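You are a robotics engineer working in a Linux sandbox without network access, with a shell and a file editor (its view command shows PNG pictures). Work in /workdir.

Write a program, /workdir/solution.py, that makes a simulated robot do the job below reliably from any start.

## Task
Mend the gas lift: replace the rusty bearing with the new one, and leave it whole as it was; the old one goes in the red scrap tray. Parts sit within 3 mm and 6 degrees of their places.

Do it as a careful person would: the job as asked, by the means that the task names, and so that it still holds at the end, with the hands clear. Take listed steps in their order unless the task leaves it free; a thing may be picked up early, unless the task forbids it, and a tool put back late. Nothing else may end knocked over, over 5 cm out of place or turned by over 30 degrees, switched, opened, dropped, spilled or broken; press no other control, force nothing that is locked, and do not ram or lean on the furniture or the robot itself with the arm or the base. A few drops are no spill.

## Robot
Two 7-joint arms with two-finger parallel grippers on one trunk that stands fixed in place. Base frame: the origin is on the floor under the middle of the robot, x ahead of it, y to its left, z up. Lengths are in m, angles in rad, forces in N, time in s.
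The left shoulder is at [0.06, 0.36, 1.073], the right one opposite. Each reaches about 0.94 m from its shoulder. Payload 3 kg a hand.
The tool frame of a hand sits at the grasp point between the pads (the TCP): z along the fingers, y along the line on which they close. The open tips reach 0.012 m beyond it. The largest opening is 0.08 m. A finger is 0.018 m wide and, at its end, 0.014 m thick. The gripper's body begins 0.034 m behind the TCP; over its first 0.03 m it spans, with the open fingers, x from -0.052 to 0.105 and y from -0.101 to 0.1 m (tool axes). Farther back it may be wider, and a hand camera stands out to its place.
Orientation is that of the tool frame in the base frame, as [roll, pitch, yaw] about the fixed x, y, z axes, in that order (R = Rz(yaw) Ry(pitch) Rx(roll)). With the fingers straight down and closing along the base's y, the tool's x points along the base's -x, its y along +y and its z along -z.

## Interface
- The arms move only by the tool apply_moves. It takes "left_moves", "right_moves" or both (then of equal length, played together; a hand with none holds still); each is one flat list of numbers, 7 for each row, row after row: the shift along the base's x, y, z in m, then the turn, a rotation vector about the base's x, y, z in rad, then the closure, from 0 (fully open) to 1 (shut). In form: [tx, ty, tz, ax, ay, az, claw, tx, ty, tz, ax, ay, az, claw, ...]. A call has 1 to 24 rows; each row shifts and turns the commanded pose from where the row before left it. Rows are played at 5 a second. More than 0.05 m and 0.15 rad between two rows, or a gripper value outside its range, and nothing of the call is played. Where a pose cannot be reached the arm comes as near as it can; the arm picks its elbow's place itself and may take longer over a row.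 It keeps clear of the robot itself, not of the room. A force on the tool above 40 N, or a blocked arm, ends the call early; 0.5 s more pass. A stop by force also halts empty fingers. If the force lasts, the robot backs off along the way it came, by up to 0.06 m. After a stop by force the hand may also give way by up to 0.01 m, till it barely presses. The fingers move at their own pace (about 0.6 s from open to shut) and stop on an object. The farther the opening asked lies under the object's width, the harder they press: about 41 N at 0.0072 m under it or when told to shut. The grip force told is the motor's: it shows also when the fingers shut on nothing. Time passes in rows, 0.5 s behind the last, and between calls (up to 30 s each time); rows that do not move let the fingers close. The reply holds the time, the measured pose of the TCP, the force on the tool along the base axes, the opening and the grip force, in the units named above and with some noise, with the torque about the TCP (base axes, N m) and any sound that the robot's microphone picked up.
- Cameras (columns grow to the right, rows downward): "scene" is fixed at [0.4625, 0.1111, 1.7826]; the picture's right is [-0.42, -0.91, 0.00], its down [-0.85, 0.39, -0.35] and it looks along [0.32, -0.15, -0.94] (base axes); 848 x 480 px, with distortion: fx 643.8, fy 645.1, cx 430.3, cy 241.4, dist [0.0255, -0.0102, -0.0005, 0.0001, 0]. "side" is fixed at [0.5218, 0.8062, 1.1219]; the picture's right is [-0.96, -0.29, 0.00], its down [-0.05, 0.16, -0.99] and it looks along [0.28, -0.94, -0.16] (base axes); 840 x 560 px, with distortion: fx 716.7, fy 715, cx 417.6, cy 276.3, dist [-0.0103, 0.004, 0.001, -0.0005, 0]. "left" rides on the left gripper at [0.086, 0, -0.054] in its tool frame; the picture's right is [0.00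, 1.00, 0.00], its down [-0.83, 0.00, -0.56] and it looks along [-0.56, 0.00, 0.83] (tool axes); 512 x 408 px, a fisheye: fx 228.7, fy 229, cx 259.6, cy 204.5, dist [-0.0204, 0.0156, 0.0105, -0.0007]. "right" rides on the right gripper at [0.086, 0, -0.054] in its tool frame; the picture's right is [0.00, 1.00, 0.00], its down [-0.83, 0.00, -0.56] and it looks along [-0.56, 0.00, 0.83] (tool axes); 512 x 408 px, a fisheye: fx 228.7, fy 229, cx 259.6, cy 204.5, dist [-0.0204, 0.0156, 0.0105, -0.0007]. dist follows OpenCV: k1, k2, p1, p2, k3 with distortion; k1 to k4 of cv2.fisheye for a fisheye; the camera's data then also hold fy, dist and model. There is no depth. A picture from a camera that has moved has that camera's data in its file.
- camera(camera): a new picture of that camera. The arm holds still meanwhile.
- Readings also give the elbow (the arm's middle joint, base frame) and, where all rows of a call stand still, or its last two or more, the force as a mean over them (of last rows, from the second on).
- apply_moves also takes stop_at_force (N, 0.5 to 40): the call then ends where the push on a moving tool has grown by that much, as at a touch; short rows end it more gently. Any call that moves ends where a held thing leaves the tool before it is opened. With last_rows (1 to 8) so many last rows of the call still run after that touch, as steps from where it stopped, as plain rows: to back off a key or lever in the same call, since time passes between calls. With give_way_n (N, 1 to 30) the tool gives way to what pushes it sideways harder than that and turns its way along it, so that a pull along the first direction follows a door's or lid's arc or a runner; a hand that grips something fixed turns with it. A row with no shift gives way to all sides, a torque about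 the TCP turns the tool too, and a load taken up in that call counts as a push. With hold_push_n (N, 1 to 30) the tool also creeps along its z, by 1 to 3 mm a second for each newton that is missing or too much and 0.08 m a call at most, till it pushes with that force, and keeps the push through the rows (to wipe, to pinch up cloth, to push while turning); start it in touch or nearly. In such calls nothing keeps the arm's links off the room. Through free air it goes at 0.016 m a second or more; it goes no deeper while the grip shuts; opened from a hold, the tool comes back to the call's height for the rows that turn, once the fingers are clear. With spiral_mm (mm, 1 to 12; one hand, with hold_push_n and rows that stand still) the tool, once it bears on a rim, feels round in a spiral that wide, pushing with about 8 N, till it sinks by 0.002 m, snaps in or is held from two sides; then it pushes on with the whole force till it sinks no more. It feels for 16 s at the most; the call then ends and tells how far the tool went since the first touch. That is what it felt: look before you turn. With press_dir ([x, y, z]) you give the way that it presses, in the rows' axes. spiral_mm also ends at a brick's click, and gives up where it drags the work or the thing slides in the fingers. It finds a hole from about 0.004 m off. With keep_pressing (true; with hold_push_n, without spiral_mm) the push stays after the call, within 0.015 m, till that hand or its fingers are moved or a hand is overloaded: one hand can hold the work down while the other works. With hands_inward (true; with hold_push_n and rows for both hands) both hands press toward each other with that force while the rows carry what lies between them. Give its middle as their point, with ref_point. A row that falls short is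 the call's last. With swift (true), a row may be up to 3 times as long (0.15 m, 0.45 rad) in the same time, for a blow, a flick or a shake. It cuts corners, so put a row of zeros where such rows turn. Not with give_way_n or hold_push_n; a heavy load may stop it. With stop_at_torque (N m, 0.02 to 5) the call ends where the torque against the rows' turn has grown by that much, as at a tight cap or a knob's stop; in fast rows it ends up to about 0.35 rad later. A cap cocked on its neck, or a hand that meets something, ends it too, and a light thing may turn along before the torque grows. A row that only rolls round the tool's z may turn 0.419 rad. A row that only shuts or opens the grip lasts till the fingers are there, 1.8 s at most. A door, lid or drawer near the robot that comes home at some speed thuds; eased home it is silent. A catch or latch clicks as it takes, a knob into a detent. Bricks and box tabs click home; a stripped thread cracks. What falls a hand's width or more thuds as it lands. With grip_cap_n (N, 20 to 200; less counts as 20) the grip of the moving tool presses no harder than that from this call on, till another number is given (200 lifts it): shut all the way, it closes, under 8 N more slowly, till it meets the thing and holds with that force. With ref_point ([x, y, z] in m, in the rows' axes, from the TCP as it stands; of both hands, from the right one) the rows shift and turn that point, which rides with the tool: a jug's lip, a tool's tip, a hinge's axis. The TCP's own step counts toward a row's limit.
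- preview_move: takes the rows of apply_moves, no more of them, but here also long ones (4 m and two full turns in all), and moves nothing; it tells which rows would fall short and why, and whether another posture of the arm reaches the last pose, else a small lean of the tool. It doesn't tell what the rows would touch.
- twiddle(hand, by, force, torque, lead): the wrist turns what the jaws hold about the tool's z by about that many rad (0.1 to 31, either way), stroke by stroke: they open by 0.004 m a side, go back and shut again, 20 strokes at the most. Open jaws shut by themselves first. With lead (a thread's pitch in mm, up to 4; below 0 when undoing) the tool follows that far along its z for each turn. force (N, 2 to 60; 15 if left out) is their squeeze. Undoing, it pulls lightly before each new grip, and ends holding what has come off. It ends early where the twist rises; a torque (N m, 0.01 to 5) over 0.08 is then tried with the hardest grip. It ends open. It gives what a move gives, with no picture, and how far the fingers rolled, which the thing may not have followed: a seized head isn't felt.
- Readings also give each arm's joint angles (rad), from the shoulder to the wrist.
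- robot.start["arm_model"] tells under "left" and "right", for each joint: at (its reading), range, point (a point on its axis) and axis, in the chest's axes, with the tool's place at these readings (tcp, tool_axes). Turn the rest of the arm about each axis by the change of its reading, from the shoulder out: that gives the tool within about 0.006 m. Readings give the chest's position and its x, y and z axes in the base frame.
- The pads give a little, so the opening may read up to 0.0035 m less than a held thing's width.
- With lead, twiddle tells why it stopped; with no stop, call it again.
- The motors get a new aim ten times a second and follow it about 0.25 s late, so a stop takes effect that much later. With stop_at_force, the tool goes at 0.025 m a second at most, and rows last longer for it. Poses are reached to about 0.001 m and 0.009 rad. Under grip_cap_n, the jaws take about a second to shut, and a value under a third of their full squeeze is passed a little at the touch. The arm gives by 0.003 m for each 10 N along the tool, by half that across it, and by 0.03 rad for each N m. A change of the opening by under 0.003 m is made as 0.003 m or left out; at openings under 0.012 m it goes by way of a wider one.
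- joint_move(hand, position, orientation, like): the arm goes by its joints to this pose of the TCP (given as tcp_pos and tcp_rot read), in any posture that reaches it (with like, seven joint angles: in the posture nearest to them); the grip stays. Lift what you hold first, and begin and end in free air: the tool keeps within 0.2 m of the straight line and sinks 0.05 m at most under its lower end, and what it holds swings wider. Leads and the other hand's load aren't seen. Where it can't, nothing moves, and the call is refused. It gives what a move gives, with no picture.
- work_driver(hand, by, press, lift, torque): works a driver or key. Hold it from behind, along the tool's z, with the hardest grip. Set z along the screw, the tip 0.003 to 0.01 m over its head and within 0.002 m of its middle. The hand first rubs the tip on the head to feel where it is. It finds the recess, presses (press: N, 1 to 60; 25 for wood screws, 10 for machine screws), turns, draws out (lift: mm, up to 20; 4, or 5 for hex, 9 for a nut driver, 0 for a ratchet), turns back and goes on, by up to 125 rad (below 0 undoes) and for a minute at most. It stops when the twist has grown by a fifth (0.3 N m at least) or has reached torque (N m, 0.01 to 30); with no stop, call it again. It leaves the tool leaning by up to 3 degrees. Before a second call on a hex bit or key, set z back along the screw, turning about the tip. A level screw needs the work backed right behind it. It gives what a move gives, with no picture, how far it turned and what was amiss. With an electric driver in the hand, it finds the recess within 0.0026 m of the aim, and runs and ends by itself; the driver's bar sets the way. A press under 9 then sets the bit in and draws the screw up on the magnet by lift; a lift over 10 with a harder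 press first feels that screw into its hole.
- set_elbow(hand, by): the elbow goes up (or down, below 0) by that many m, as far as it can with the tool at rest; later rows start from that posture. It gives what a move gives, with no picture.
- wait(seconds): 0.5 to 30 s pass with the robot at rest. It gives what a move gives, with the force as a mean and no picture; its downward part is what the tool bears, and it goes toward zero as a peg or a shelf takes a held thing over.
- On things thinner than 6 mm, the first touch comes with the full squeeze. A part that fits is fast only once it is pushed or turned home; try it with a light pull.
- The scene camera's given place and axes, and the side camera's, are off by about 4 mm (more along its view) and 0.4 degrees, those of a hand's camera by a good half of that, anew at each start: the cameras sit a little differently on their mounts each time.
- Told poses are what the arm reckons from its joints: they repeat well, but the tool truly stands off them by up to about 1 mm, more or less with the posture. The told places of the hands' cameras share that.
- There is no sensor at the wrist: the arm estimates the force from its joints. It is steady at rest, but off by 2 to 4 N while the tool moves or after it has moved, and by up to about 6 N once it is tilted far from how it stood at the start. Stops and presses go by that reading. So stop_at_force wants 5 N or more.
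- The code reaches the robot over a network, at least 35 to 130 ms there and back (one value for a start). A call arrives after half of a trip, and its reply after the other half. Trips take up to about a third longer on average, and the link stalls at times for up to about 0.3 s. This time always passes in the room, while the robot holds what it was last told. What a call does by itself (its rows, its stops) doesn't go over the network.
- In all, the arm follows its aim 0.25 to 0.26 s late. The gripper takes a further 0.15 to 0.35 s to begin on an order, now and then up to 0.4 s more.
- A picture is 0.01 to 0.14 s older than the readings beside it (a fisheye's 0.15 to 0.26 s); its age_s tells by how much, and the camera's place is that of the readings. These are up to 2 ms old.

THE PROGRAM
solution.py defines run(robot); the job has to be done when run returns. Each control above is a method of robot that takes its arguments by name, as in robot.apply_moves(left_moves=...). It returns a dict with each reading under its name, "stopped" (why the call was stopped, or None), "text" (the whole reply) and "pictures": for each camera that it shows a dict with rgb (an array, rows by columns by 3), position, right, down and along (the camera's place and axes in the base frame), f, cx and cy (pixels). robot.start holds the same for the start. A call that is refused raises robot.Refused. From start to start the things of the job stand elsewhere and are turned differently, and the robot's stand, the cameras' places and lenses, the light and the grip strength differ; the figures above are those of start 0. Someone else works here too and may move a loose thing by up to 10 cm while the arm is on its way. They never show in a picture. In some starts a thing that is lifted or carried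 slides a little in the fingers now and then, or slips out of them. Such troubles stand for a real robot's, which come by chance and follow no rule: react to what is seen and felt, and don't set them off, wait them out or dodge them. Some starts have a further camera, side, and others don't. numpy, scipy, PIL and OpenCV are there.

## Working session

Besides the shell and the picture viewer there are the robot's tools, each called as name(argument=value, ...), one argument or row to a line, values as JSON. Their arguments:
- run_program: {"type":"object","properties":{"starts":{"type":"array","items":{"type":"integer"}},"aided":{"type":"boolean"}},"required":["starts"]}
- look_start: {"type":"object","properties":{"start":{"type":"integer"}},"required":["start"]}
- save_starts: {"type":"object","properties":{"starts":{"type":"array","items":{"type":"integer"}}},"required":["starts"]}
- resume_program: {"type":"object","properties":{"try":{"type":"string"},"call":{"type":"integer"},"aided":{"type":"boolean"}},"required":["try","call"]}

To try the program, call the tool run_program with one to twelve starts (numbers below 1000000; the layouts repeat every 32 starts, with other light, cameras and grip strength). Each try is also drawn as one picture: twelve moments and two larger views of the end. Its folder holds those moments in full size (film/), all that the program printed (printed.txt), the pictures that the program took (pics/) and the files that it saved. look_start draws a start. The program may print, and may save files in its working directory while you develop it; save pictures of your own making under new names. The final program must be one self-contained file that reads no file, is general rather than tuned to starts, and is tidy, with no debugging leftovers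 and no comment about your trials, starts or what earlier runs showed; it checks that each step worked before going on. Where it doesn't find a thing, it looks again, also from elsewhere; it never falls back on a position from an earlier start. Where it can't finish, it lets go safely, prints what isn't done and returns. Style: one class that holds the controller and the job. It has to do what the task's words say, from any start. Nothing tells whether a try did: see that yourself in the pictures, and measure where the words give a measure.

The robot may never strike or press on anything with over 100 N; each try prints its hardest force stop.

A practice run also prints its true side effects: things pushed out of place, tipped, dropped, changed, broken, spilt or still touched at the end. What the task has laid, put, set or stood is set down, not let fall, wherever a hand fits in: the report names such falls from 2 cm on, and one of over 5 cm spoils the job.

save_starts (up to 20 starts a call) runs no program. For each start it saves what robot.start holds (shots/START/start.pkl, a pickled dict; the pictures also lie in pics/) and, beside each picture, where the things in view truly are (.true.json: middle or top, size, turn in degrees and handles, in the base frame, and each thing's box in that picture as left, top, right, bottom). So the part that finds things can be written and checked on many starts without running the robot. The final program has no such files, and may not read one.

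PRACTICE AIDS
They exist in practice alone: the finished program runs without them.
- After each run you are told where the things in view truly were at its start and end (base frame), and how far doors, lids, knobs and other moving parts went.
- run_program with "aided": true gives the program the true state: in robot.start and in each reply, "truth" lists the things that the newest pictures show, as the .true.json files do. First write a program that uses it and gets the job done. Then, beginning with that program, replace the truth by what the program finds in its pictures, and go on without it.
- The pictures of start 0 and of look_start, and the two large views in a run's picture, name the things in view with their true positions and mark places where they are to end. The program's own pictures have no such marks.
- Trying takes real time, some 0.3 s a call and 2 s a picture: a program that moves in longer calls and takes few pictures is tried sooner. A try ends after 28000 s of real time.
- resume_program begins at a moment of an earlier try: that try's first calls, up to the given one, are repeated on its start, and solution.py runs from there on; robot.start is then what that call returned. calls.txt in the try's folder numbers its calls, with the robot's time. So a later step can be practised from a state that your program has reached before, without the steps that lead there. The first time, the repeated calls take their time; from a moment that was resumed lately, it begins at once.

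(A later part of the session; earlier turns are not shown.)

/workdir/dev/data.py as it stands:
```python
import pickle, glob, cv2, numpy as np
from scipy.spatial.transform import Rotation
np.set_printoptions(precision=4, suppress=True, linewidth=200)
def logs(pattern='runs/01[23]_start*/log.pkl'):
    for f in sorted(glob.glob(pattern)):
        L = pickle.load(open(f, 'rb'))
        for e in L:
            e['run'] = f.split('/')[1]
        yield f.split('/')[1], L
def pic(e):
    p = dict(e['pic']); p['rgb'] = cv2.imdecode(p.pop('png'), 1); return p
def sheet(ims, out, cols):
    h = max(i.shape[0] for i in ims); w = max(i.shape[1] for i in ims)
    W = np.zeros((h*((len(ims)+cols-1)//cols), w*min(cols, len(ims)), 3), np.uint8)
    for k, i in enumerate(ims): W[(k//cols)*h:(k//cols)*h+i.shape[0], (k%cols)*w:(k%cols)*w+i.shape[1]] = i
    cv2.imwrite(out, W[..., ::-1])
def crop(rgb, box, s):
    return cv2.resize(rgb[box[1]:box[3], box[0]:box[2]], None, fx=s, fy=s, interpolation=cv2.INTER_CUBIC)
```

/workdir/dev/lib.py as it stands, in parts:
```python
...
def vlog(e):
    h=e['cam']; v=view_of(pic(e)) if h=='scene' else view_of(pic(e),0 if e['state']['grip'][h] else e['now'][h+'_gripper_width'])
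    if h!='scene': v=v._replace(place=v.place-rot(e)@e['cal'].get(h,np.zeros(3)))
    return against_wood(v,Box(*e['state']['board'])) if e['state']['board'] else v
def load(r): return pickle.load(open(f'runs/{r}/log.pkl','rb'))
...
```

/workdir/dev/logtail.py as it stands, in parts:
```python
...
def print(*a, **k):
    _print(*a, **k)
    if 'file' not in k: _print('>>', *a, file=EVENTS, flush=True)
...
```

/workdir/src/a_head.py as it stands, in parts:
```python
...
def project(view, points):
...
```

```bash
cd /workdir && sed -n 520,819p src/b_job.py; cat src/c_tail.py; cat dev/build.sh; ls dev; cat dev/drop.py
```

```text
            if self.on_rod(part):
                self.stack.append(part)
                del self.lost[part]
            else:
                self.lost[part] = self.rod(0) - 0.08 * self.away()
        self.see_table()

    def see_table(self):
        """Finds the tray again, and every part that is not on the rod."""
        for view in self.wide_views():
            view = against_wood(view, self.board)
            tray = find_box(view, self.board, TRAY, "red")
            if tray:
                self.tray = Box(np.r_[tray.centre[:2], self.floor() + TRAY[2]], tray.yaw)
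                break
        else:
            raise Stuck("the tray is not to be found")
        for part, lie in list(self.loose.items()):
            if not any(sureness > -0.2 and apart(seen.centre, lie.centre) < 0.03
                       for seen, sureness in self.sightings(part, view, lie.centre, 0.05, lie.axis[2] == 0)):
                self.lost[part] = self.loose.pop(part).centre
        for part in list(self.lost):
            self.search(part)

    # ---- handling ----

    def reach_for(self, hand, part, pose):
        self.go(hand, np.r_[pose[:2], self.pose[hand][2], pose[3:]])
        if self.lower(hand, pose, 0) > 0.003:
            raise Trouble(f"the hand met something over the {part.name}")

    def shut_on(self, hand, part, lie):
        """Shuts the fingers; tells whether they hold the part."""
        pose = self.pose[hand]
        axes, width = tool_axes(*pose[3:]), grip_width(part, lie, pose)
        self.set_opening(hand, 0)
        if self.fits_fingers(hand, width):
            axis = unit(lie.axis @ axes * ([0, 1, 0] if width == part.height else [1, 0, 1]))
            self.grip[hand] = Grip(part, (lie.centre - self.tcp(hand)) @ axes * [1, 0, 1], axis, width, pose[4])
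        return self.grip[hand] is not None

    def let_go(self, hand):
        self.check_hold(hand)
        self.grip[hand] = None
        self.set_opening(hand, self.opening(hand) + 0.014)

    def pose_for(self, hand, centre, yaw, tilt):
        """The pose that brings the held part's centre to a place."""
        return np.r_[centre - tool_axes(yaw, tilt) @ self.grip[hand].centre, yaw, tilt]

    def grip_top(self):
        """Takes hold of the topmost part on the rod."""
        hand, part, tilt = self.main, self.stack[-1], self.rod_tilts()[0]
        self.use(hand)
        self.ask_opening(hand, 2 * part.radius + 0.022)
        self.travel(hand, self.over_rod(part))
        self.reach_for(hand, part, self.rod_pose(part, tilt))
        self.stack.pop()
        if not self.shut_on(hand, part, self.seated(part)):
            self.lost[part] = self.base.centre
            raise Trouble(f"the fingers did not meet the {part.name}")

    def draw_off(self):
        """Lifts the held part clear of the rod."""
        hand, part = self.main, self.grip[self.main].part
        pose = raised(self.rod_pose(part, self.pose[hand][4]), max(ROD_TOP + 0.015 - part.seat, 0.04))
        self.go(hand, np.r_[self.pose[hand][:2], pose[2], self.pose[hand][3:]], step=0.004 if part is CAP else 0.01)
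        if self.tcp(hand)[2] < pose[2] - 0.005:
            raise Trouble(f"the {part.name} does not come off")
        self.cap_fast = False

    def plan_grip(self, part, users):
        """The first (hand, tilts) of `users` that can get at a loose part, with its pose."""
        points = self.obstacles(but=part)
        for margin, (hand, tilts) in itertools.product((0.008, 0.002), users):
            pose = self.grip_pose(hand, part, self.loose[part], tilts, points, margin)
            if pose is not None:
                return hand, tilts, pose
        raise Stuck(f"no hand can get at the {part.name}")

    def pick_up(self, part, users):
        """Takes a loose part with one of the `users`, or else with any hand that can; gives that hand."""
        if part in self.lost and not self.search(part):
            raise Stuck(f"the {part.name} is not to be found")
        for _ in range(4):
            hands = sorted(SIDE, key=lambda hand: apart(self.shoulder[hand], self.loose[part].centre))
            hand, tilts, planned = self.plan_grip(part, users + [(hand, ALL_TILTS) for hand in hands])
            self.use(hand)
            self.ask_opening(hand, grip_width(part, self.loose[part], planned) + 0.016)
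            self.travel(hand, self.hover(part, planned))
            before = self.loose[part]
            self.see_loose(part, hand)
            lie = self.loose[part]
            poses = [pose for pose in self.grip_poses(hand, part, lie, tilts) if alike(pose, planned, 0.005, 0.11)]
            if poses and lie.axis @ before.axis > 0.9 and abs(poses[0][2] - planned[2]) < 0.003:
                break
        else:
            raise Trouble(f"the {part.name} does not stay at one place")
        self.failed_poses.append((hand, poses[0]))
        self.reach_for(hand, part, poses[0])
        if not self.shut_on(hand, part, lie):
            raise self.miss(part, f"the fingers did not meet the {part.name}")
        self.failed_poses.pop()
        self.empty_places.clear()
        del self.loose[part]
        self.go(hand, raised(self.pose[hand], 0.025), step=0.01)
        return hand

    def hover(self, part, pose):
        """The pose over a loose part from which the hand sees it."""
        return raised(pose, HOVER + part.height - part.tips + 0.035 * (pose[4] < 0))

    def set_down(self, hand, pose):
        part, lie = self.grip[hand].part, self.carried(hand, pose)
        self.travel(hand, raised(pose, 0.035))
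        if abs(self.lower(hand, pose, 0.016)) > 0.012:
            raise Trouble(f"the {part.name} did not come to rest where it should")
        self.let_go(hand)
        self.loose[part] = lie
        self.put_yaw[part, hand] = [pose[3]]
        self.go(hand, self.hover(part, pose))
        self.see_loose(part, hand)

    def put_on(self):
        """Threads the held part onto the rod, down to its seat."""
        hand, part = self.main, self.grip[self.main].part
        pose = self.pose_for(hand, self.seated(part).centre, self.heading(hand, self.base.centre), self.grip[hand].tilt)
        self.travel(hand, raised(pose, ROD_TOP + 0.02 - part.seat))
        self.heard = ""
        if not self.go(hand, raised(pose, -0.012), step=0.004, touch=6):
            raise Trouble(f"the {part.name} found no seat")
        for attempt in range(4):
            over = self.tcp(hand)[2] - pose[2]
            if over < 0.0025 or (attempt and over < min(0.009, ROD_TOP - part.seat)):
                break
            stopped = self.play(hand, [np.zeros(6)] * 3, hold_push_n=8, spiral_mm=4, press_dir=[0, 0, -1])
            self.take_measured_aim(hand)
            if "left the tool" in stopped:
                raise Trouble(stopped)
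        else:
            raise Trouble(f"the {part.name} does not go onto the rod")
        self.leave_on_rod()

    def leave_on_rod(self):
        """Lets go of a part at its seat, the cap after pressing it home, and sees that it sits there."""
        hand, part = self.main, self.grip[self.main].part
        if part is CAP:
            self.press_home()
        self.let_go(hand)
        self.stack.append(part)
        self.go(hand, np.r_[self.pose[hand][:2], self.over_rod(part)[2], self.pose[hand][3:]], step=0.015)
        if not self.on_rod(part):
            self.lost[self.stack.pop()] = self.rod(0) - 0.08 * self.away()
            raise Trouble(f"the {part.name} is not at its seat")

    def press_home(self):
        """Presses the cap till it snaps on, and tries it with a light pull."""
        hand = self.main
        for _ in range(16):
            if "snap" in self.heard or self.now[hand + "_wrist_force"][2] > 38:
                break
            self.go(hand, raised(self.pose[hand], -0.002))
        slack = np.r_[self.pose[hand][:2], self.tcp(hand)[2], self.pose[hand][3:]]
        self.go(hand, slack, step=0.005)
        height, push = self.tcp(hand)[2], self.now[hand + "_wrist_force"][2]
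        for _ in range(4):
            self.go(hand, raised(self.pose[hand], 0.0015))
            self.cap_fast = self.tcp(hand)[2] < height + 0.0012
            if not self.cap_fast or self.now[hand + "_wrist_force"][2] < min(push, 0) - 3.5:
                break
        self.go(hand, slack, step=0.002)
        if not self.cap_fast:
            raise Trouble("the cap does not hold")

    # ---- the job ----

    def park(self, hand):
        """Sets the held part down on the board beside the lift."""
        self.set_down(hand, self.choose_spot(hand, self.rod(0) + [0, SIDE[self.main] * 0.15, 0]))

    def pass_on(self, hand, user):
        """Sets the held part down where a (hand, tilts) can take it."""
        side = SIDE[hand] * 0.15 if user[0] == hand else -SIDE[self.main] * 0.1
        self.set_down(hand, self.choose_spot(hand, self.rod(0) + [-0.05, side, 0], [user]))

    def holds_for(self, hand, users):
        """Whether a hand holds its part upright and as one of the (hand, tilts) of `users` should."""
        grip = self.grip[hand]
        return tool_axes(0, grip.tilt)[2] @ grip.axis > 0.99 and any(
            hand == user and np.isclose(grip.tilt, tilts).any() for user, tilts in users)

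    def tray_pose(self, hand, tilt):
        lie = Lie(np.r_[self.tray.centre[:2], self.floor() + TRAY_FLOOR + OLD.height / 2], UP)
        return self.grip_pose(hand, OLD, lie, [tilt], self.obstacles(but=OLD), 0.003)

    def tray_users(self):
        """The hands that can work in the tray, the nearer first, each with the tilts at which it can."""
        nearer = self.nearer_hand(self.tray.centre)
        users = [(hand, [tilt for tilt in TILTS if self.tray_pose(hand, tilt) is not None])
                 for hand in (nearer, self.other(nearer))]
        if not any(tilts for _, tilts in users):
            raise Stuck("no hand can get at the tray")
        return [user for user in users if user[1]]

    def scrap(self, hand):
        """Lays the held rusty bearing in the tray, or where it can be taken to go there."""
        if self.holds_for(hand, self.tray_users()):
            self.see_tray(hand)
        if self.holds_for(hand, self.tray_users()):
            yaw = self.tray_pose(hand, self.grip[hand].tilt)[3]
            self.set_down(hand, self.setting_pose(hand, self.tray.centre, yaw))
            self.see_tray(hand)
        else:
            self.pass_on(hand, self.tray_users()[0])

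    def scrapped(self):
        return OLD in self.loose and depth_inside(self.tray, TRAY, self.loose[OLD].centre) > 0.005

    def advance(self):
        """Does the step that is due; tells whether there was one."""
        if self.stack != MENDED[:len(self.stack)]:
            part = self.stack[-1]
            self.grip_top()
            self.draw_off()
            (self.scrap if part is OLD else self.park)(self.main)
        elif not self.scrapped():
            self.scrap(self.pick_up(OLD, self.tray_users()))
        elif self.stack != MENDED:
            user = self.main, self.rod_tilts()
            hand = self.pick_up(MENDED[len(self.stack)], [user])
            if self.holds_for(hand, [user]):
                self.put_on()
            else:
                self.pass_on(hand, user)
        elif not self.cap_fast:
            self.grip_top()
            self.heard = ""
            self.leave_on_rod()
        else:
            self.see_table()
            return not self.scrapped()
        return True

    def free(self, hand):
        """Sets down what a hand still holds, or notes where it lost it."""
        grip = self.grip[hand]
        if grip and self.fits_fingers(hand, grip.width):
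            if apart(self.tcp(hand), self.base.centre) < 0.02:
                self.draw_off()
            self.park(hand)
        elif grip:
            self.grip[hand] = None
            self.lost[grip.part] = self.tcp(hand)
            self.cap_fast = False
        if self.claw[hand] == 1:
            self.set_opening(hand, self.opening(hand) + 0.014)

    def free_in_place(self, hand):
        """Lowers what a hand holds till it rests on something, and lets go."""
        if self.grip[hand]:
            self.lower(hand, raised(self.pose[hand], self.floor() - self.pose[hand][2]), 0)
            self.let_go(hand)

    def work(self):
        self.survey()
        troubles, upset = 0, NEW in self.lost
        for _ in range(80):
            try:
                if upset:
                    self.pause(1.5)
                    for hand in SIDE:
                        self.free(hand)
                    self.take_stock()
                    upset = False
                if not self.advance():
                    return
            except Trouble as trouble:
                troubles, upset = troubles + 1, True
                if troubles > 14:
                    raise
                print(f"Trying again: {trouble}")
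        raise Stuck("the steps do not come to an end")

    def undone(self):
        tasks = [f"putting the {part.name} on" for height, part in enumerate(MENDED)
                 if self.stack[:height + 1] != MENDED[:height + 1]]
        tasks += ["pressing the cap home"] * (not self.cap_fast)
        tasks += ["scrapping the rusty bearing"] * (not self.scrapped())
        return ", ".join(tasks) or "the last check"

    def run(self):
        failures = Stuck, Trouble, self.robot.Refused
        try:
            self.work()
            print("The gas lift is mended, and the rusty bearing is in the tray.")
        except failures as reason:
            print(f"Giving up: {reason}. Not done: {self.undone()}.")
        for step, hand in itertools.product((self.free, self.free_in_place, self.rest), SIDE):
            with contextlib.suppress(*failures):
                step(hand)

def run(robot):
    GasLiftMender(robot).run()
#!/bin/sh
# build.sh final | dev [extra]
cd /workdir
if [ "$1" = final ]; then cat src/a_head.py src/b_job.py src/c_tail.py > solution.py; else cat src/a_head.py src/b_job.py dev/logtail.py $2 > solution.py; fi
python3 -m py_compile solution.py && wc -l solution.py
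aid1.py
base.py
build.sh
cal1.py
cal2.py
cal3.py
cal4.py
cal5.py
col1.py
core.py
data.py
drop.py
e1.py
e2.py
e3.py
e4.py
e5.py
e6.py
e7.py
e8.py
ed.py
fallen.py
layouts.pkl
lib.py
logtail.py
mock.py
mont.py
t1.py
t2.py
t3.py
t4.py
t5.py
vis.py

class Dropper(Logged):
    """Dev only: opens the hand in mid-carry to make fallen parts."""
    def __init__(self, robot):
        super().__init__(robot)
        seed = int(abs(robot.start['left_tcp_pos'][0])*1e4 + robot.start['pictures']['scene']['rgb'][::40, ::40].sum())
        self.rng = np.random.default_rng(seed); self.todo = list(DROPS)
    def travel(self, hand, goal):
        g = self.grip[hand]
        if g and self.todo and g.part is self.todo[0] and self.carried(hand, self.pose[hand]).axis[2] > .99 and apart(goal, self.pose[hand]) > .05:
            self.todo.pop(0)
            mid = self.pose[hand] + (goal - self.pose[hand]) * self.rng.uniform(.6, 1); mid[2] = goal[2] + self.rng.uniform(0, HEIGHT)
            mid[4] += self.rng.choice([-1, 1]) * self.rng.uniform(*LEAN)
            super().travel(hand, mid)
            self.set_opening(hand, self.opening(hand) + .012); self.pause(1); self.set_opening(hand, 0)
            print('DROPPED', g.part.name, mid.round(3)); self.check_hold(hand)
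        super().travel(hand, goal)
Job = Dropper
```

```bash
cd /workdir && cat dev/logtail.py; time python3 dev/mock.py plain 2>&1 | tail -8
```

```text
import pickle, time, traceback
np.set_printoptions(precision=4, suppress=True, linewidth=200)
NAMES = {CAP: 'retaining cap', WASHER: 'nylon washer', COLUMN: 'lift column', OLD: 'rusty bearing', NEW: 'new bearing'}
EVENTS = open('events.txt', 'w')
_print = print
def print(*a, **k):
    _print(*a, **k)
    if 'file' not in k: _print('>>', *a, file=EVENTS, flush=True)
class Spy:
    def __init__(self, robot): self.r = robot; self.start = robot.start; self.Refused = robot.Refused; self.n = 0; self.last = None; self.truth = {}
    def __getattr__(self, k):
        def call(**a):
            rep = getattr(self.r, k)(**a); self.n += 1; self.last = rep
            for t in rep.get('truth') or []: self.truth[t['name']] = t
            return rep
        return call
class Logged(GasLiftMender):
    def __init__(self, robot):
        super().__init__(Spy(robot)); self.log = []; self.verbose = False
    def say(self, *a): print('  [%d t=%.0f]' % (self.robot.n, self.now['time_s']), *a, file=EVENTS, flush=True)
    def free(self, hand):
        if hand == 'left': self.say('FREE', {h: g and g.part.name for h, g in self.grip.items()}, self.tcp('left'), self.tcp('right'))
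        super().free(hand)
    def shut_on(self, hand, part, lie):
        self.say('shut', hand, part.name, self.pose[hand][:3], np.degrees(self.pose[hand][3:]).round()); return super().shut_on(hand, part, lie)
    def set_down(self, hand, pose):
        self.say('set_down', hand, pose[:3], np.degrees(pose[3:]).round()); super().set_down(hand, pose)
    def lower(self, hand, pose, beyond):
        n = self.robot.n; o = super().lower(hand, pose, beyond); self.say('lower %.1f calls %d' % (o*1000, self.robot.n - n)); return o
    def picture(self, cam):
        v = super().picture(cam); p = dict(self.robot.last['pictures'][cam]); p['png'] = cv2.imencode('.png', p.pop('rgb'))[1]
        import inspect; fr = [f.function for f in inspect.stack(0)[1:6] if f.function not in ('look', 'picture', 'wrap')]
        self.log.append(dict(cam=cam, tag=fr[0], by=fr, n=self.robot.n, pic=p, truth=dict(self.robot.truth), now={k: v for k, v in self.now.items() if k not in ('pictures', 'truth', 'arm_model')}, cal=dict(self.camera_error),
            state=dict(board=self.board and tuple(self.board), base=self.base and tuple(self.base), tray=self.tray and tuple(self.tray), stack=[q.name for q in self.stack], loose={q.name: tuple(l) for q, l in self.loose.items()}, lost={q.name: l for q, l in self.lost.items()}, grip={h: g and (g.part.name, *g[1:]) for h, g in self.grip.items()}, pose=dict(self.pose), main=self.main, claw=dict(self.claw), aim=dict(self.aim), cap_fast=self.cap_fast)))
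        return v
    def play(self, hand, steps, **o):
        r = super().play(hand, steps, **o)
        if getattr(self, 'trace', None) is not None: self.trace.append('%.1f/%.0f' % (self.tcp(hand)[2]*1000 - 900, self.now[hand+'_wrist_force'][2]))
        heard = [l for l in self.now['text'].splitlines() if l.startswith('heard')]
        if heard or self.verbose or 'spiral_mm' in o or (r and "row's line" not in r): self.say(hand, self.tcp(hand), 'F', self.now[hand+'_wrist_force'], heard, 'SPIRAL' if 'spiral_mm' in o else '', r[30:90], ('dz %.1f' % (sum(s[2] for s in steps)*1000)) if self.verbose else '')
        return r
    def press_home(self):
        self.trace = []
        try: super().press_home()
        finally: self.say('press', ' '.join(self.trace)); self.trace = None
    def err(self, part, lie):
        t = self.robot.truth.get(NAMES[part])
        return '' if t is None else 'err %s tilt %s' % (((lie.centre - t['centre'])*1000).round(1), t['tilt'])
    def spot(self, part, view, near, span, fallen=False):
        self.seen = None; ok = super().spot(part, view, near, span, fallen)
        self.say('spot', part.name, span, ok, [round(float(s), 2) for l, s in self.seen[:3]], *((self.loose[part].centre, self.loose[part].axis.round(2), self.err(part, self.loose[part])) if ok else ()))
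        return ok
    def sightings(self, *a):
        self.seen = super().sightings(*a); return self.seen
    def on_rod(self, part):
        n = self.robot.n; ok = super().on_rod(part); self.say('on_rod', part.name, ok, 'calls', self.robot.n - n); return ok
    def centre_on_cap(self):
        super().centre_on_cap(); self.say('cap', self.base.centre, self.err(CAP, self.seated(CAP)))
    def straighten(self, hand):
        n = self.robot.n; super().straighten(hand)
        if self.robot.n > n: self.say('elbow', hand, self.now[hand + '_joint angles'])
    def calibrate(self, hand):
        super().calibrate(hand); self.say('cal', hand, self.camera_error[hand]*1000)
    def shift_all(self, s):
        super().shift_all(s); self.say('shift', (s*1000).round(1), 'base', self.base.centre, 'floor %.4f' % self.floor())
    def see_tray(self, hand):
        v = super().see_tray(hand); t = self.robot.truth.get('red scrap tray')
        self.say('tray', hand, self.tray.centre, t and ((self.tray.centre - t['top'])*1000).round(1)); return v
    def put_on(self):
        self.say('put_on', self.grip[self.main].part.name, (self.grip[self.main].centre*1000).round(1)); super().put_on()

Job = Logged
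def run(robot):
    m = Job(robot)
    try: m.run(); print('END', m.now['time_s'], 'cpu', round(time.process_time()))
    except Exception as x: print('CRASH', repr(x)[:150], [(f.name, f.lineno) for f in traceback.extract_tb(x.__traceback__)[-3:]])
    finally: pickle.dump(m.log, open('log.pkl', 'wb'))
20 None ['rus:l-23/14', 'rus:r24/14', 'new:r-83/0', 'new:l-35/14', 'col:l-11/14', 'was:l-13/14', 'cap:l-27/14'] 1.1
25 None ['rus:l-24/14', 'rus:r26/14', 'new:r12/14', 'new:l-35/14', 'col:l-12/14', 'was:l-15/14', 'cap:l-27/14'] 1.1
real	0m30.968s
user	0m30.788s
sys	0m0.071s
```

```bash
cd /workdir && dev/build.sh dev
```

```text
1363 solution.py
```

run_program(
  starts=[20,21,22,23,24,25],
  aided=true,
)

```text
start 20: the program ran to its end; ended at 325 s after 206 calls; force stops 0; side effects: none; picture: runs/020_start20/film.png
truly, at the start (base frame, m): clamped gas cylinder middle [0.792, 0.041, 0.834], turned -94.0 degrees; new bearing middle [0.785, -0.07, 0.755], turned -180.0 degrees; lift column middle [0.792, 0.041, 0.851], turned -94.0 degrees; nylon washer middle [0.792, 0.041, 0.908], turned -94.0 degrees; retaining cap middle [0.792, 0.041, 0.921], turned -94.0 degrees; red scrap tray top [0.764, -0.158, 0.753], turned -92.0 degrees; scrap tray middle [0.764, -0.158, 0.76], turned -92.0 degrees
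truly, at the end (base frame, m): clamped gas cylinder middle [0.792, 0.041, 0.834], turned -94.0 degrees; new bearing middle [0.791, 0.041, 0.893], turned 173.0 degrees; lift column middle [0.86, 0.188, 0.801], turned -85.0 degrees; nylon washer middle [0.728, 0.189, 0.753], turned -84.0 degrees; retaining cap middle [0.789, 0.19, 0.757], turned -98.0 degrees; rusty bearing middle [0.763, -0.159, 0.759], turned -101.0 degrees; red scrap tray top [0.764, -0.158, 0.753], turned -92.0 degrees
Trying again: stopped in row 5 (left hand): the held thing left the tool; the commanded pose is now the measured one
Trying again: the left arm fell short
Trying again: the left arm fell short
Trying again: the left arm fell short
Trying again: the left arm fell short
Trying again: the left arm fell short
Trying again: the left arm fell short
Trying again: the left arm fell short
Trying again: the left arm fell short
Trying again: the left arm fell short
Trying again: the left arm fell short
Trying again: the left arm fell short
Trying again: the left arm fell short
Trying again: the left arm fell short
Giving up: the left arm fell short. Not done: putting the column on, putting the washer on, putting the cap on, pressing the cap home.
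END 325.0 cpu 4

start 21: the program ran to its end; ended at 304 s after 187 calls; force stops 0; side effects: none; picture: runs/020_start21/film.png
truly, at the start (base frame, m): clamped gas cylinder middle [0.813, 0.226, 0.834], turned -48.0 degrees; new bearing middle [0.773, 0.04, 0.755], turned -112.0 degrees; lift column middle [0.813, 0.226, 0.851], turned -48.0 degrees; nylon washer middle [0.813, 0.226, 0.908], turned -48.0 degrees; retaining cap middle [0.813, 0.226, 0.921], turned -48.0 degrees; red scrap tray top [0.814, -0.054, 0.753], turned -89.0 degrees
truly, at the end (base frame, m): clamped gas cylinder middle [0.813, 0.226, 0.834], turned -48.0 degrees; new bearing middle [0.813, 0.226, 0.893], turned -82.0 degrees; lift column middle [0.813, 0.226, 0.851], turned -48.0 degrees; nylon washer middle [0.812, 0.226, 0.908], turned -47.0 degrees; retaining cap middle [0.813, 0.226, 0.921], turned -48.0 degrees; rusty bearing middle [0.814, -0.053, 0.759], turned -56.0 degrees; red scrap tray top [0.815, -0.053, 0.753], turned -89.0 degrees
The gas lift is mended, and the rusty bearing is in the tray.
END 303.7 cpu 3

start 22: the program ran to its end; ended at 290 s after 190 calls; force stops 0; side effects: none; picture: runs/020_start22/film.png
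truly, at the start (base frame, m): clamped gas cylinder middle [0.749, 0.131, 0.834], turned -108.0 degrees; new bearing middle [0.683, -0.117, 0.755], turned -101.0 degrees; lift column middle [0.749, 0.131, 0.851], turned -108.0 degrees; nylon washer middle [0.749, 0.131, 0.908], turned -108.0 degrees; retaining cap middle [0.749, 0.131, 0.921], turned -108.0 degrees; red scrap tray top [0.756, -0.156, 0.753], turned -91.0 degrees; scrap tray middle [0.756, -0.156, 0.76], turned -91.0 degrees
truly, at the end (base frame, m): clamped gas cylinder middle [0.749, 0.131, 0.834], turned -108.0 degrees; new bearing middle [0.749, 0.131, 0.893], turned -112.0 degrees; lift column middle [0.75, 0.131, 0.851], turned -108.0 degrees; nylon washer middle [0.749, 0.131, 0.908], turned -110.0 degrees; retaining cap middle [0.749, 0.131, 0.921], turned -108.0 degrees; rusty bearing middle [0.757, -0.155, 0.759], turned -125.0 degrees; red scrap tray top [0.757, -0.156, 0.753], turned -91.0 degrees
The gas lift is mended, and the rusty bearing is in the tray.
END 289.4 cpu 3

start 23: the program ran to its end; ended at 303 s after 193 calls; force stops 0; side effects: none; picture: runs/020_start23/film.png
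truly, at the start (base frame, m): clamped gas cylinder middle [0.707, 0.2, 0.834], turned -108.0 degrees; new bearing middle [0.675, -0.104, 0.755], turned 67.0 degrees; lift column middle [0.707, 0.2, 0.851], turned -108.0 degrees; nylon washer middle [0.707, 0.2, 0.908], turned -108.0 degrees; retaining cap middle [0.707, 0.2, 0.921], turned -108.0 degrees; red scrap tray top [0.778, -0.084, 0.753], turned -87.0 degrees; scrap tray middle [0.778, -0.084, 0.76], turned -87.0 degrees
truly, at the end (base frame, m): clamped gas cylinder middle [0.707, 0.199, 0.834], turned -108.0 degrees; new bearing middle [0.708, 0.2, 0.893], turned 91.0 degrees; lift column middle [0.708, 0.2, 0.851], turned -111.0 degrees; nylon washer middle [0.708, 0.199, 0.908], turned -111.0 degrees; retaining cap middle [0.707, 0.199, 0.921], turned 0.0 degrees; rusty bearing middle [0.776, -0.082, 0.759], turned -123.0 degrees; red scrap tray top [0.779, -0.083, 0.753], turned -87.0 degrees
The gas lift is mended, and the rusty bearing is in the tray.
END 303.4 cpu 4

start 24: the program ran to its end; ended at 295 s after 190 calls; force stops 0; side effects: none; picture: runs/020_start24/film.png
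truly, at the start (base frame, m): clamped gas cylinder middle [0.708, 0.088, 0.834], turned -87.0 degrees; new bearing middle [0.684, -0.066, 0.755], turned -167.0 degrees; lift column middle [0.708, 0.088, 0.851], turned -87.0 degrees; nylon washer middle [0.708, 0.088, 0.908], turned -87.0 degrees; retaining cap middle [0.708, 0.088, 0.921], turned -87.0 degrees; red scrap tray top [0.755, -0.153, 0.753], turned -92.0 degrees; scrap tray middle [0.755, -0.153, 0.76], turned -92.0 degrees
truly, at the end (base frame, m): clamped gas cylinder middle [0.708, 0.089, 0.834], turned -86.0 degrees; new bearing middle [0.708, 0.089, 0.893], turned -157.0 degrees; lift column middle [0.709, 0.089, 0.851], turned -87.0 degrees; nylon washer middle [0.708, 0.089, 0.908], turned -94.0 degrees; retaining cap middle [0.708, 0.089, 0.921], turned -87.0 degrees; rusty bearing middle [0.754, -0.154, 0.759], turned -110.0 degrees; red scrap tray top [0.755, -0.153, 0.753], turned -92.0 degrees
The gas lift is mended, and the rusty bearing is in the tray.
END 295.4 cpu 3

start 25: the program ran to its end; ended at 415 s after 241 calls; force stops 0; side effects: none; picture: runs/020_start25/film.png
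truly, at the start (base frame, m): clamped gas cylinder middle [0.761, 0.041, 0.834], turned -118.0 degrees; new bearing middle [0.696, -0.22, 0.755], turned 51.0 degrees; lift column middle [0.761, 0.041, 0.851], turned -118.0 degrees; nylon washer middle [0.761, 0.041, 0.908], turned -118.0 degrees; retaining cap middle [0.761, 0.041, 0.921], turned -118.0 degrees; red scrap tray top [0.763, -0.132, 0.753], turned -176.0 degrees
truly, at the end (base frame, m): clamped gas cylinder middle [0.761, 0.041, 0.834], turned -118.0 degrees; rubber bumper middle [0.761, 0.041, 0.875], turned -118.0 degrees; brass spacer middle [0.761, 0.041, 0.885], turned -118.0 degrees; new bearing middle [0.696, -0.22, 0.755], turned 51.0 degrees; lift column middle [0.837, 0.192, 0.801], turned -106.0 degrees; nylon washer middle [0.704, 0.187, 0.753], turned -108.0 degrees; retaining cap middle [0.765, 0.2, 0.757], turned -120.0 degrees; rusty bearing middle [0.761, 0.039, 0.92], turned -123.0 degrees; red scrap tray top [0.763, -0.132, 0.753], turned -176.0 degrees
Trying again: stopped in row 4 (left hand): the held thing left the tool; the commanded pose is now the measured one
Trying again: stopped in row 5 (left hand): the held thing left the tool; the commanded pose is now the measured one
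Giving up: the rusty bearing is not to be found. Not done: putting the new bearing on, putting the column on, putting the washer on, putting the cap on, pressing the cap home, scrapping the rusty bearing.
END 414.7 cpu 11
```

```bash
cd /workdir && cat runs/020_start20/events.txt | cut -c1-220 | head -90
```

```text
  [3 t=8] elbow left [-0.157, -0.74, -0.058, 2.758, -0.052, 0.862, -3.101]
  [6 t=15] elbow right [-0.15, -0.74, -0.066, 2.754, -0.066, 0.864, -3.094]
  [8 t=16] spot new bearing 0.3 True [0.18, 0.01, -0.0] [ 0.7777 -0.068   0.7555] [0. 0. 1.] err [-7.3  2.   0.5] tilt 0
  [12 t=23] cal left [-1.0276  1.047   3.6502]
  [15 t=26] shift [ 8.7 -3.7 -1.3] base [0.7924 0.0404 0.7748] floor 0.7482
  [18 t=31] lower 0.7 calls 1
  [18 t=31] shift [0.  0.  0.7] base [0.7924 0.0404 0.7689] floor 0.7489
  [23 t=35] cap [0.7932 0.04   0.7689] err [ 1.2 -1.  -0.1] tilt 0
  [26 t=39] lower -0.2 calls 1
  [26 t=39] shut left cap [0.7932 0.04   0.9276] [-24.  15.]
  [28 t=43] left [0.7923 0.0382 0.9668] F [-0.4, 0.8, -1.4] ['heard: pop']   
  [28 t=43] set_down left [0.791  0.1898 0.7635] [-28.  15.]
  [31 t=50] lower 0.7 calls 1
  [35 t=53] spot cap 0.03 True [0.33, -0.14, -0.36] [0.7907 0.1892 0.7569] [0. 0. 1.] err [ 1.7 -0.8 -0.1] tilt 0
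  [39 t=60] lower -0.9 calls 1
  [39 t=60] shut left washer [0.7932 0.04   0.9186] [-24.  15.]
  [41 t=64] set_down left [0.7293 0.1906 0.7628] [-14.  15.]
  [44 t=70] lower 0.2 calls 1
  [48 t=74] spot washer 0.03 True [0.28] [0.7286 0.1891 0.7529] [0. 0. 1.] err [ 0.6  0.1 -0.1] tilt 0
  [52 t=82] lower -0.7 calls 1
  [52 t=82] shut left column [0.7932 0.04   0.8928] [-24.  15.]
  [54 t=88] set_down left [0.8625 0.1893 0.8425] [-12.  15.]
  [57 t=94] lower 0.1 calls 1
  [61 t=98] spot column 0.03 True [0.37] [0.8609 0.1881 0.8014] [-0. -0. -1.] err [0.9 0.1 0.4] tilt 0
  [65 t=105] lower -0.5 calls 1
  [65 t=105] shut left rusty bearing [0.7932 0.04   0.9023] [-24.  15.]
  [67 t=108] left [0.7928 0.0385 0.9499] F [0.0, 0.1, -0.9] []  the held thing left the tool; the commanded pose is now the  
>> Trying again: stopped in row 5 (left hand): the held thing left the tool; the commanded pose is now the measured one
  [68 t=110] FREE {'left': 'rusty bearing', 'right': None} [0.7928 0.0385 0.9499] [ 0.4204 -0.4402  1.0941]
  [77 t=119] on_rod rusty bearing True calls 4
  [85 t=135] lower -0.2 calls 1
  [85 t=135] shut left rusty bearing [0.7932 0.04   0.9023] [-24.  15.]
  [87 t=138] set_down left [ 0.6738 -0.0361  0.764 ] [-18.  15.]
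  [90 t=145] lower -0.1 calls 1
  [94 t=149] spot rusty bearing 0.03 True [0.32] [ 0.6743 -0.0351  0.7549] [0. 0. 1.] err [ 1.3 -0.1 -0.1] tilt 0
  [100 t=161] cal right [-1.7431 -0.3593  0.938 ]
  [104 t=166] spot rusty bearing 0.03 True [0.31] [ 0.6733 -0.0354  0.7549] [0. 0. 1.] err [ 0.3 -0.4 -0.1] tilt 0
  [106 t=171] lower 1.7 calls 1
  [106 t=171] shut right rusty bearing [ 0.6733 -0.0354  0.7643] [28. 15.]
  [112 t=177] tray right [ 0.7631 -0.1592  0.7678] [-0.9 -1.2 14.8]
  [112 t=177] set_down right [ 0.7629 -0.1593  0.7694] [16. 15.]
  [115 t=182] lower 0.0 calls 1
  [119 t=186] spot rusty bearing 0.03 True [0.28] [ 0.7637 -0.1597  0.7589] [0. 0. 1.] err [ 0.7 -0.7 -0.1] tilt 0
  [123 t=189] tray right [ 0.7634 -0.1594  0.7678] [-0.6 -1.4 14.8]
  [127 t=195] spot new bearing 0.03 False []
  [127 t=195] spot new bearing 0.13 True [0.27, -0.16, -0.17] [ 0.8634 -0.106   0.7549] [0. 0. 1.] err [-0.6 -4.  -0.1] tilt 0
  [131 t=201] spot new bearing 0.03 True [0.2] [ 0.865  -0.1025  0.7549] [0. 0. 1.] err [ 1.  -0.5 -0.1] tilt 0
  [133 t=205] lower 0.5 calls 1
  [133 t=205] shut right new bearing [ 0.865  -0.1025  0.7646] [18. 22.]
  [135 t=208] set_down right [ 0.6754 -0.0565  0.765 ] [11. 22.]
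  [139 t=215] lower 0.2 calls 1
  [143 t=218] spot new bearing 0.03 True [0.17] [ 0.6752 -0.0551  0.7549] [0. 0. 1.] err [ 1.2 -1.1 -0.1] tilt 0
  [149 t=233] spot new bearing 0.03 True [0.18] [ 0.6759 -0.0547  0.7549] [0. 0. 1.] err [ 1.9 -0.7 -0.1] tilt 0
  [151 t=238] lower 1.8 calls 1
  [151 t=238] shut left new bearing [ 0.6759 -0.0547  0.764 ] [-34.  15.]
  [153 t=241] put_on new bearing [-1.7 -0.  10.7]
  [161 t=254] on_rod new bearing True calls 3
>> Trying again: the left arm fell short
  [163 t=260] FREE {'left': None, 'right': None} [0.8588 0.1844 0.959 ] [ 0.4211 -0.4393  1.0936]
  [164 t=261] elbow left [-0.684, 1.339, 1.237, 1.484, -2.852, 0.483, -1.443]
  [170 t=271] elbow left [-2.834, 0.831, 2.649, 2.738, -0.485, 0.946, -2.763]
  [173 t=273] elbow left [-2.833, 0.831, 2.648, 2.738, -0.487, 0.948, -2.761]
  [177 t=281] spot column 0.03 True [0.52, -0.26, -0.28] [0.861  0.1881 0.8014] [0. 0. 1.] err [1.  0.1 0.4] tilt 0
  [178 t=283] elbow left [-2.602, -0.887, 2.742, 1.412, -2.541, 0.415, -0.173]
>> Trying again: the left arm fell short
  [181 t=288] FREE {'left': None, 'right': None} [0.8587 0.1881 0.9097] [ 0.4211 -0.4391  1.0937]
>> Trying again: the left arm fell short
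  [183 t=291] FREE {'left': None, 'right': None} [0.8567 0.1879 0.9395] [ 0.421  -0.4392  1.0937]
>> Trying again: the left arm fell short
  [185 t=294] FREE {'left': None, 'right': None} [0.8556 0.1886 0.9489] [ 0.421  -0.4392  1.0937]
>> Trying again: the left arm fell short
  [187 t=297] FREE {'left': None, 'right': None} [0.8543 0.1886 0.9579] [ 0.421  -0.4392  1.0937]
>> Trying again: the left arm fell short
  [189 t=300] FREE {'left': None, 'right': None} [0.8531 0.1888 0.9648] [ 0.421  -0.4392  1.0937]
>> Trying again: the left arm fell short
  [191 t=303] FREE {'left': None, 'right': None} [0.8511 0.1898 0.9755] [ 0.4211 -0.4392  1.0937]
>> Trying again: the left arm fell short
  [193 t=306] FREE {'left': None, 'right': None} [0.8498 0.19   0.985 ] [ 0.421  -0.4392  1.0937]
>> Trying again: the left arm fell short
  [195 t=309] FREE {'left': None, 'right': None} [0.8481 0.1907 0.9907] [ 0.421  -0.4392  1.0937]
>> Trying again: the left arm fell short
  [197 t=312] FREE {'left': None, 'right': None} [0.8474 0.1912 0.9944] [ 0.4211 -0.4392  1.0937]
>> Trying again: the left arm fell short
  [199 t=315] FREE {'left': None, 'right': None} [0.8463 0.1914 0.9979] [ 0.421  -0.4392  1.0937]
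>> Trying again: the left arm fell short
  [201 t=318] FREE {'left': None, 'right': None} [0.8458 0.1918 1.0012] [ 0.421  -0.4392  1.0937]
>> Trying again: the left arm fell short
  [203 t=321] FREE {'left': None, 'right': None} [0.8447 0.1916 1.0054] [ 0.421  -0.4392  1.0937]
>> Giving up: the left arm fell short. Not done: putting the column on, putting the washer on, putting the cap on, pressing the cap home.
  [204 t=322] FREE {'left': None, 'right': None} [0.8444 0.1935 1.0086] [ 0.421  -0.4391  1.0938]
```

```bash
cd /workdir && cat runs/020_start25/events.txt | cut -c1-220 | sed -n 8,70p
```

```text
  [23 t=33] cap [0.7628 0.0411 0.7679] err [ 1.8  0.1 -1.1] tilt 0
  [26 t=38] lower 0.3 calls 1
  [26 t=38] shut left cap [0.7628 0.0411 0.9266] [-24.  15.]
  [28 t=42] left [0.7634 0.0415 0.9663] F [0.8, 2.0, 0.4] ['heard: pop']   
  [28 t=42] set_down left [0.7662 0.2002 0.7631] [-28.  15.]
  [31 t=48] lower 0.7 calls 1
  [35 t=52] spot cap 0.03 True [0.35, -0.34, -0.4] [0.7659 0.2005 0.7559] [0. 0. 1.] err [-0.1  0.5 -1.1] tilt 0
  [39 t=58] lower -0.7 calls 1
  [39 t=58] shut left washer [0.7628 0.0411 0.9176] [-24.  15.]
  [41 t=62] set_down left [0.705  0.1881 0.7621] [-15.  15.]
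  [44 t=68] lower 0.6 calls 1
  [48 t=71] spot washer 0.03 True [0.27] [0.7047 0.188  0.7519] [0. 0. 1.] err [ 0.7  1.  -1.1] tilt 0
  [52 t=79] lower -0.4 calls 1
  [52 t=79] shut left column [0.7628 0.0411 0.8918] [-24.  15.]
  [54 t=85] set_down left [0.8386 0.193  0.8412] [-12.  15.]
  [57 t=91] lower 0.4 calls 1
  [61 t=94] spot column 0.03 True [0.35] [0.8379 0.1934 0.8004] [0. 0. 1.] err [ 0.9  1.4 -0.6] tilt 0
  [65 t=102] lower -1.0 calls 1
  [65 t=102] shut left rusty bearing [0.7628 0.0411 0.9013] [-24.  15.]
  [67 t=105] left [0.7634 0.0403 0.9231] F [4.8, -1.0, -2.0] []  the held thing left the tool; the commanded pose is now the  
>> Trying again: stopped in row 4 (left hand): the held thing left the tool; the commanded pose is now the measured one
  [68 t=107] FREE {'left': 'rusty bearing', 'right': None} [0.7634 0.0403 0.9231] [ 0.4213 -0.4398  1.0925]
  [77 t=116] on_rod rusty bearing True calls 4
  [85 t=132] lower 0.7 calls 1
  [85 t=132] shut left rusty bearing [0.7628 0.0411 0.9013] [-24.  15.]
  [87 t=135] left [0.761  0.0403 0.9494] F [1.9, 0.8, 0.1] []  the held thing left the tool; the commanded pose is now the  
>> Trying again: stopped in row 5 (left hand): the held thing left the tool; the commanded pose is now the measured one
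  [88 t=138] FREE {'left': 'rusty bearing', 'right': None} [0.761  0.0403 0.9494] [ 0.4211 -0.4398  1.0925]
  [99 t=152] lower 0.7 calls 1
  [102 t=156] on_rod rusty bearing False calls 9
  [112 t=170] spot rusty bearing 0.1 False [-0.21, -0.22, -0.22]
  [118 t=180] cal right [-1.8149 -1.056  -1.7284]
  [122 t=184] spot rusty bearing 0.1 False []
  [128 t=196] spot rusty bearing 0.1 False []
  [137 t=209] spot rusty bearing 0.1 False [-0.18, -0.21, -0.25]
  [143 t=222] spot rusty bearing 0.1 False []
  [146 t=229] elbow right [-0.058, -0.74, -0.155, 2.752, -0.152, 0.867, -3.03]
  [154 t=242] spot rusty bearing 0.1 False []
  [168 t=269] spot rusty bearing 0.1 False []
  [176 t=284] spot rusty bearing 0.1 False [-0.26, -0.26, -0.3]
  [182 t=296] spot rusty bearing 0.1 False []
  [188 t=309] spot rusty bearing 0.1 False []
  [197 t=325] spot rusty bearing 0.1 False [-0.21, -0.21, -0.24]
  [203 t=339] spot rusty bearing 0.1 False []
  [213 t=358] spot rusty bearing 0.1 False []
  [219 t=370] spot rusty bearing 0.1 False []
  [229 t=391] spot rusty bearing 0.1 False []
  [239 t=409] spot rusty bearing 0.1 False []
>> Giving up: the rusty bearing is not to be found. Not done: putting the new bearing on, putting the column on, putting the washer on, putting the cap on, pressing the cap home, scrapping the rusty bearing.
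  [239 t=409] FREE {'left': None, 'right': None} [0.7311 0.1594 0.8881] [ 0.4201 -0.4391  1.0937]
>> END 414.7 cpu 11
```

```bash
cd /workdir && cat dev/lib.py | head -60; cat dev/mont.py; python3 - <<'E'
import pickle
for r in ('020_start25','020_start20'):
    L=pickle.load(open(f'runs/{r}/log.pkl','rb'))
    print(r,[(i,e['n'],e['cam'][0],e['tag']) for i,e in enumerate(L)][:24])
E
```

```text
import sys,time,json; sys.path.insert(0,'dev')
from data import *
exec(open('src/a_head.py').read())
NAMES = {CAP: 'retaining cap', WASHER: 'nylon washer', COLUMN: 'lift column', OLD: 'rusty bearing', NEW: 'new bearing'}
BYNAME={p.name:p for p in NAMES}
def rot(e): return Rotation.from_euler('xyz',e['now'][e['cam']+'_tcp_rot']).as_matrix()
def padcal(e):
    h=e['cam']; R=rot(e); v=view_of(pic(e)); v=v._replace(place=(v.place-e['now'][h+'_tcp_pos'])@R, axes=v.axes@R)
    P,T,S=pads_outline(e['now'][h+'_gripper_width'])
    return match(v,lambda q:(P+q,T,S),[.007]*3,True)
def prep(L):
    C={}
    for e in L:
        if e['cam']!='scene' and e['cam'] not in C: C[e['cam']]=padcal(e)[0]
    t=L[-1]['truth']['gas lift parts board']; board=Box(np.r_[t['centre'][:2],.749],np.radians(t['yaw']))
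    def view(e):
        v=view_of(pic(e),e['now'].get(e['cam']+'_gripper_width',np.inf))
        if e['cam']!='scene': v=v._replace(place=v.place-rot(e)@C[e['cam']])
        return against_wood(v,board)
    def ground_of(e):
        T=e['truth']; t=T['clamped gas cylinder']; base=Box(np.array(t['centre']),np.radians(t['yaw'])); t=T['red scrap tray']; tray=Box(np.array(t['top']),np.radians(t['yaw']))
        return lambda p: .749+(.02 if depth_inside(base,BASE,p)>0 else .004 if depth_inside(tray,TRAY,p)>0 else 0 if depth_inside(board,BOARD,p)>0 else -.009)
    return view,ground_of,board
def draw(e,v,outline,size=330,pad=8):
    P,T,S=outline; S=S&in_sight(v,P); px=project(v,P[S]); al=unit(project(v,(P+1e-4*T)[S])-px); n=np.column_stack([al[:,1],-al[:,0]])
    off=np.arange(-11,12)/4; c=sample(v.light,px[:,None]+off[:,None]*n[:,None]); st=np.linalg.norm((c[:,6:]-c[:,:-6])/(c.mean(1,keepdims=True)+.008),axis=2); o=off[3:-3]
    pk=np.argmax(st*np.exp(-(o/2.5)**2),1); near=np.exp(-((o-o[pk,None])/.8)**2)*st**4+1e-9; ms=(near*o).sum(1)/near.sum(1); tr=np.tanh(st[np.arange(len(pk)),pk]/.4)**2
    lo=px.min(0)-pad; hi=px.max(0)+pad; m=(lo+hi)/2; w=(hi-lo).max()/2; s=size/(2*w)
    A=np.array([[s,0,-(m[0]-w)*s],[0,s,-(m[1]-w)*s]]); im=cv2.warpAffine(pic(e)['rgb'] if 'pic' in e else e['rgb'],A,(size,size),flags=cv2.INTER_CUBIC)
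    for p,t,r in zip(px,tr,ms):
        cv2.circle(im,tuple(np.rint(A@np.r_[p,1]).astype(int)),2 if size>300 else 1,(0,0,255) if t<.5 else (255,0,0) if abs(r)>.7 else (0,255,0),-1)
    return im
def vlog(e):
    h=e['cam']; v=view_of(pic(e)) if h=='scene' else view_of(pic(e),0 if e['state']['grip'][h] else e['now'][h+'_gripper_width'])
    if h!='scene': v=v._replace(place=v.place-rot(e)@e['cal'].get(h,np.zeros(3)))
    return against_wood(v,Box(*e['state']['board'])) if e['state']['board'] else v
def load(r): return pickle.load(open(f'runs/{r}/log.pkl','rb'))
def seat(e,p): return Lie(np.r_[e['state']['base'][0][:2],e['state']['board'][0][2]+p.seat+p.height/2],UP)
import sys
from PIL import Image, ImageDraw
def mont(files, out, cols=3, crop=None, scale=1.0):
    ims=[]
    for f in files:
        im=Image.open(f).convert('RGB')
        if crop: im=im.crop(crop)
        im=im.resize((int(im.width*scale),int(im.height*scale)),Image.LANCZOS)
        ImageDraw.Draw(im).text((2,2),f.split('/')[-1][:-4],fill=(255,255,0))
        ims.append(im)
    w=max(i.width for i in ims); h=max(i.height for i in ims)
    W=Image.new('RGB',(w*min(cols,len(ims)),h*((len(ims)+cols-1)//cols)))
    for k,i in enumerate(ims): W.paste(i,((k%cols)*w,(k//cols)*h))
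    W.save(out)
if __name__=='__main__':
    out=sys.argv[1]; cols=int(sys.argv[2]); scale=float(sys.argv[3]); crop=None if sys.argv[4]=='-' else tuple(map(int,sys.argv[4].split(',')))
    mont(sys.argv[5:],out,cols,crop,scale)
020_start25 [(0, 8, 's', 'wide_views'), (1, 12, 'l', 'calibrate'), (2, 15, 'l', 'look_down'), (3, 23, 'l', 'centre_on_cap'), (4, 35, 'l', 'see_loose'), (5, 48, 'l', 'see_loose'), (6, 61, 'l', 'see_loose'), (7, 73, 'l', 'look_down'), (8, 77, 'l', 'on_rod'), (9, 81, 's', 'wide_views'), (10, 93, 'l', 'look_down'), (11, 97, 'l', 'on_rod'), (12, 106, 's', 'wide_views'), (13, 108, 's', 'wide_views'), (14, 112, 'l', 'look_down'), (15, 118, 'r', 'calibrate'), (16, 122, 'r', 'look_down'), (17, 128, 'l', 'look_down'), (18, 133, 'l', 'wide_views'), (19, 137, 'l', 'look_down'), (20, 143, 'r', 'look_down'), (21, 149, 'r', 'wide_views'), (22, 154, 'l', 'look_down'), (23, 159, 'l', 'wide_views')]
020_start20 [(0, 8, 's', 'wide_views'), (1, 12, 'l', 'calibrate'), (2, 15, 'l', 'look_down'), (3, 23, 'l', 'centre_on_cap'), (4, 35, 'l', 'see_loose'), (5, 48, 'l', 'see_loose'), (6, 61, 'l', 'see_loose'), (7, 73, 'l', 'look_down'), (8, 77, 'l', 'on_rod'), (9, 81, 's', 'wide_views'), (10, 94, 'l', 'see_loose'), (11, 100, 'r', 'calibrate'), (12, 104, 'r', 'see_loose'), (13, 112, 'r', 'look_down'), (14, 119, 'r', 'see_loose'), (15, 123, 'r', 'look_down'), (16, 127, 'r', 'see_loose'), (17, 131, 'r', 'see_loose'), (18, 143, 'r', 'see_loose'), (19, 149, 'l', 'see_loose'), (20, 161, 'l', 'on_rod'), (21, 168, 'l', 'look_down'), (22, 172, 's', 'wide_views'), (23, 177, 'l', 'see_loose')]
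```

```bash
cd /workdir && python3 - <<'E'
exec(open('dev/lib.py').read())
L=load('020_start25'); M=load('020_start20')
def crop(e,c,w=60,s=420):
    v=vlog(e); p=project(v,np.array(c)); A=np.array([[s/(2*w),0,-(p[0]-w)*s/(2*w)],[0,s/(2*w),-(p[1]-w)*s/(2*w)]])
    return cv2.warpAffine(pic(e)['rgb'],A,(s,s),flags=cv2.INTER_CUBIC)
ims=[crop(L[8],[.761,.04,.9]),crop(L[11],[.761,.04,.9]),crop(L[10],[.761,.04,.9],40),crop(M[6],[.86,.188,.85]),crop(M[23],[.86,.188,.85]),crop(L[6],[.838,.193,.85])]
cv2.imwrite('v/a.png',np.vstack([np.hstack(ims[:3]),np.hstack(ims[3:])])[...,::-1])
print(L[11]['truth']['rusty bearing'])
E
tail -30 runs/020_start20/calls.txt | head -0; sed -n 163,166p runs/020_start20/calls.txt | cut -c1-300
```

```text
{'name': 'rusty bearing', 'centre': [0.761, 0.039, 0.92], 'size': [0.027, 0.026, 0.012], 'yaw': -123.0, 'tilt': 16, 'foot_top_z': [0.91, 0.931]}
163 259.9 s wait
164 260.9 s set_elbow
165 262.1 s apply_moves
166 265.3 s apply_moves
```

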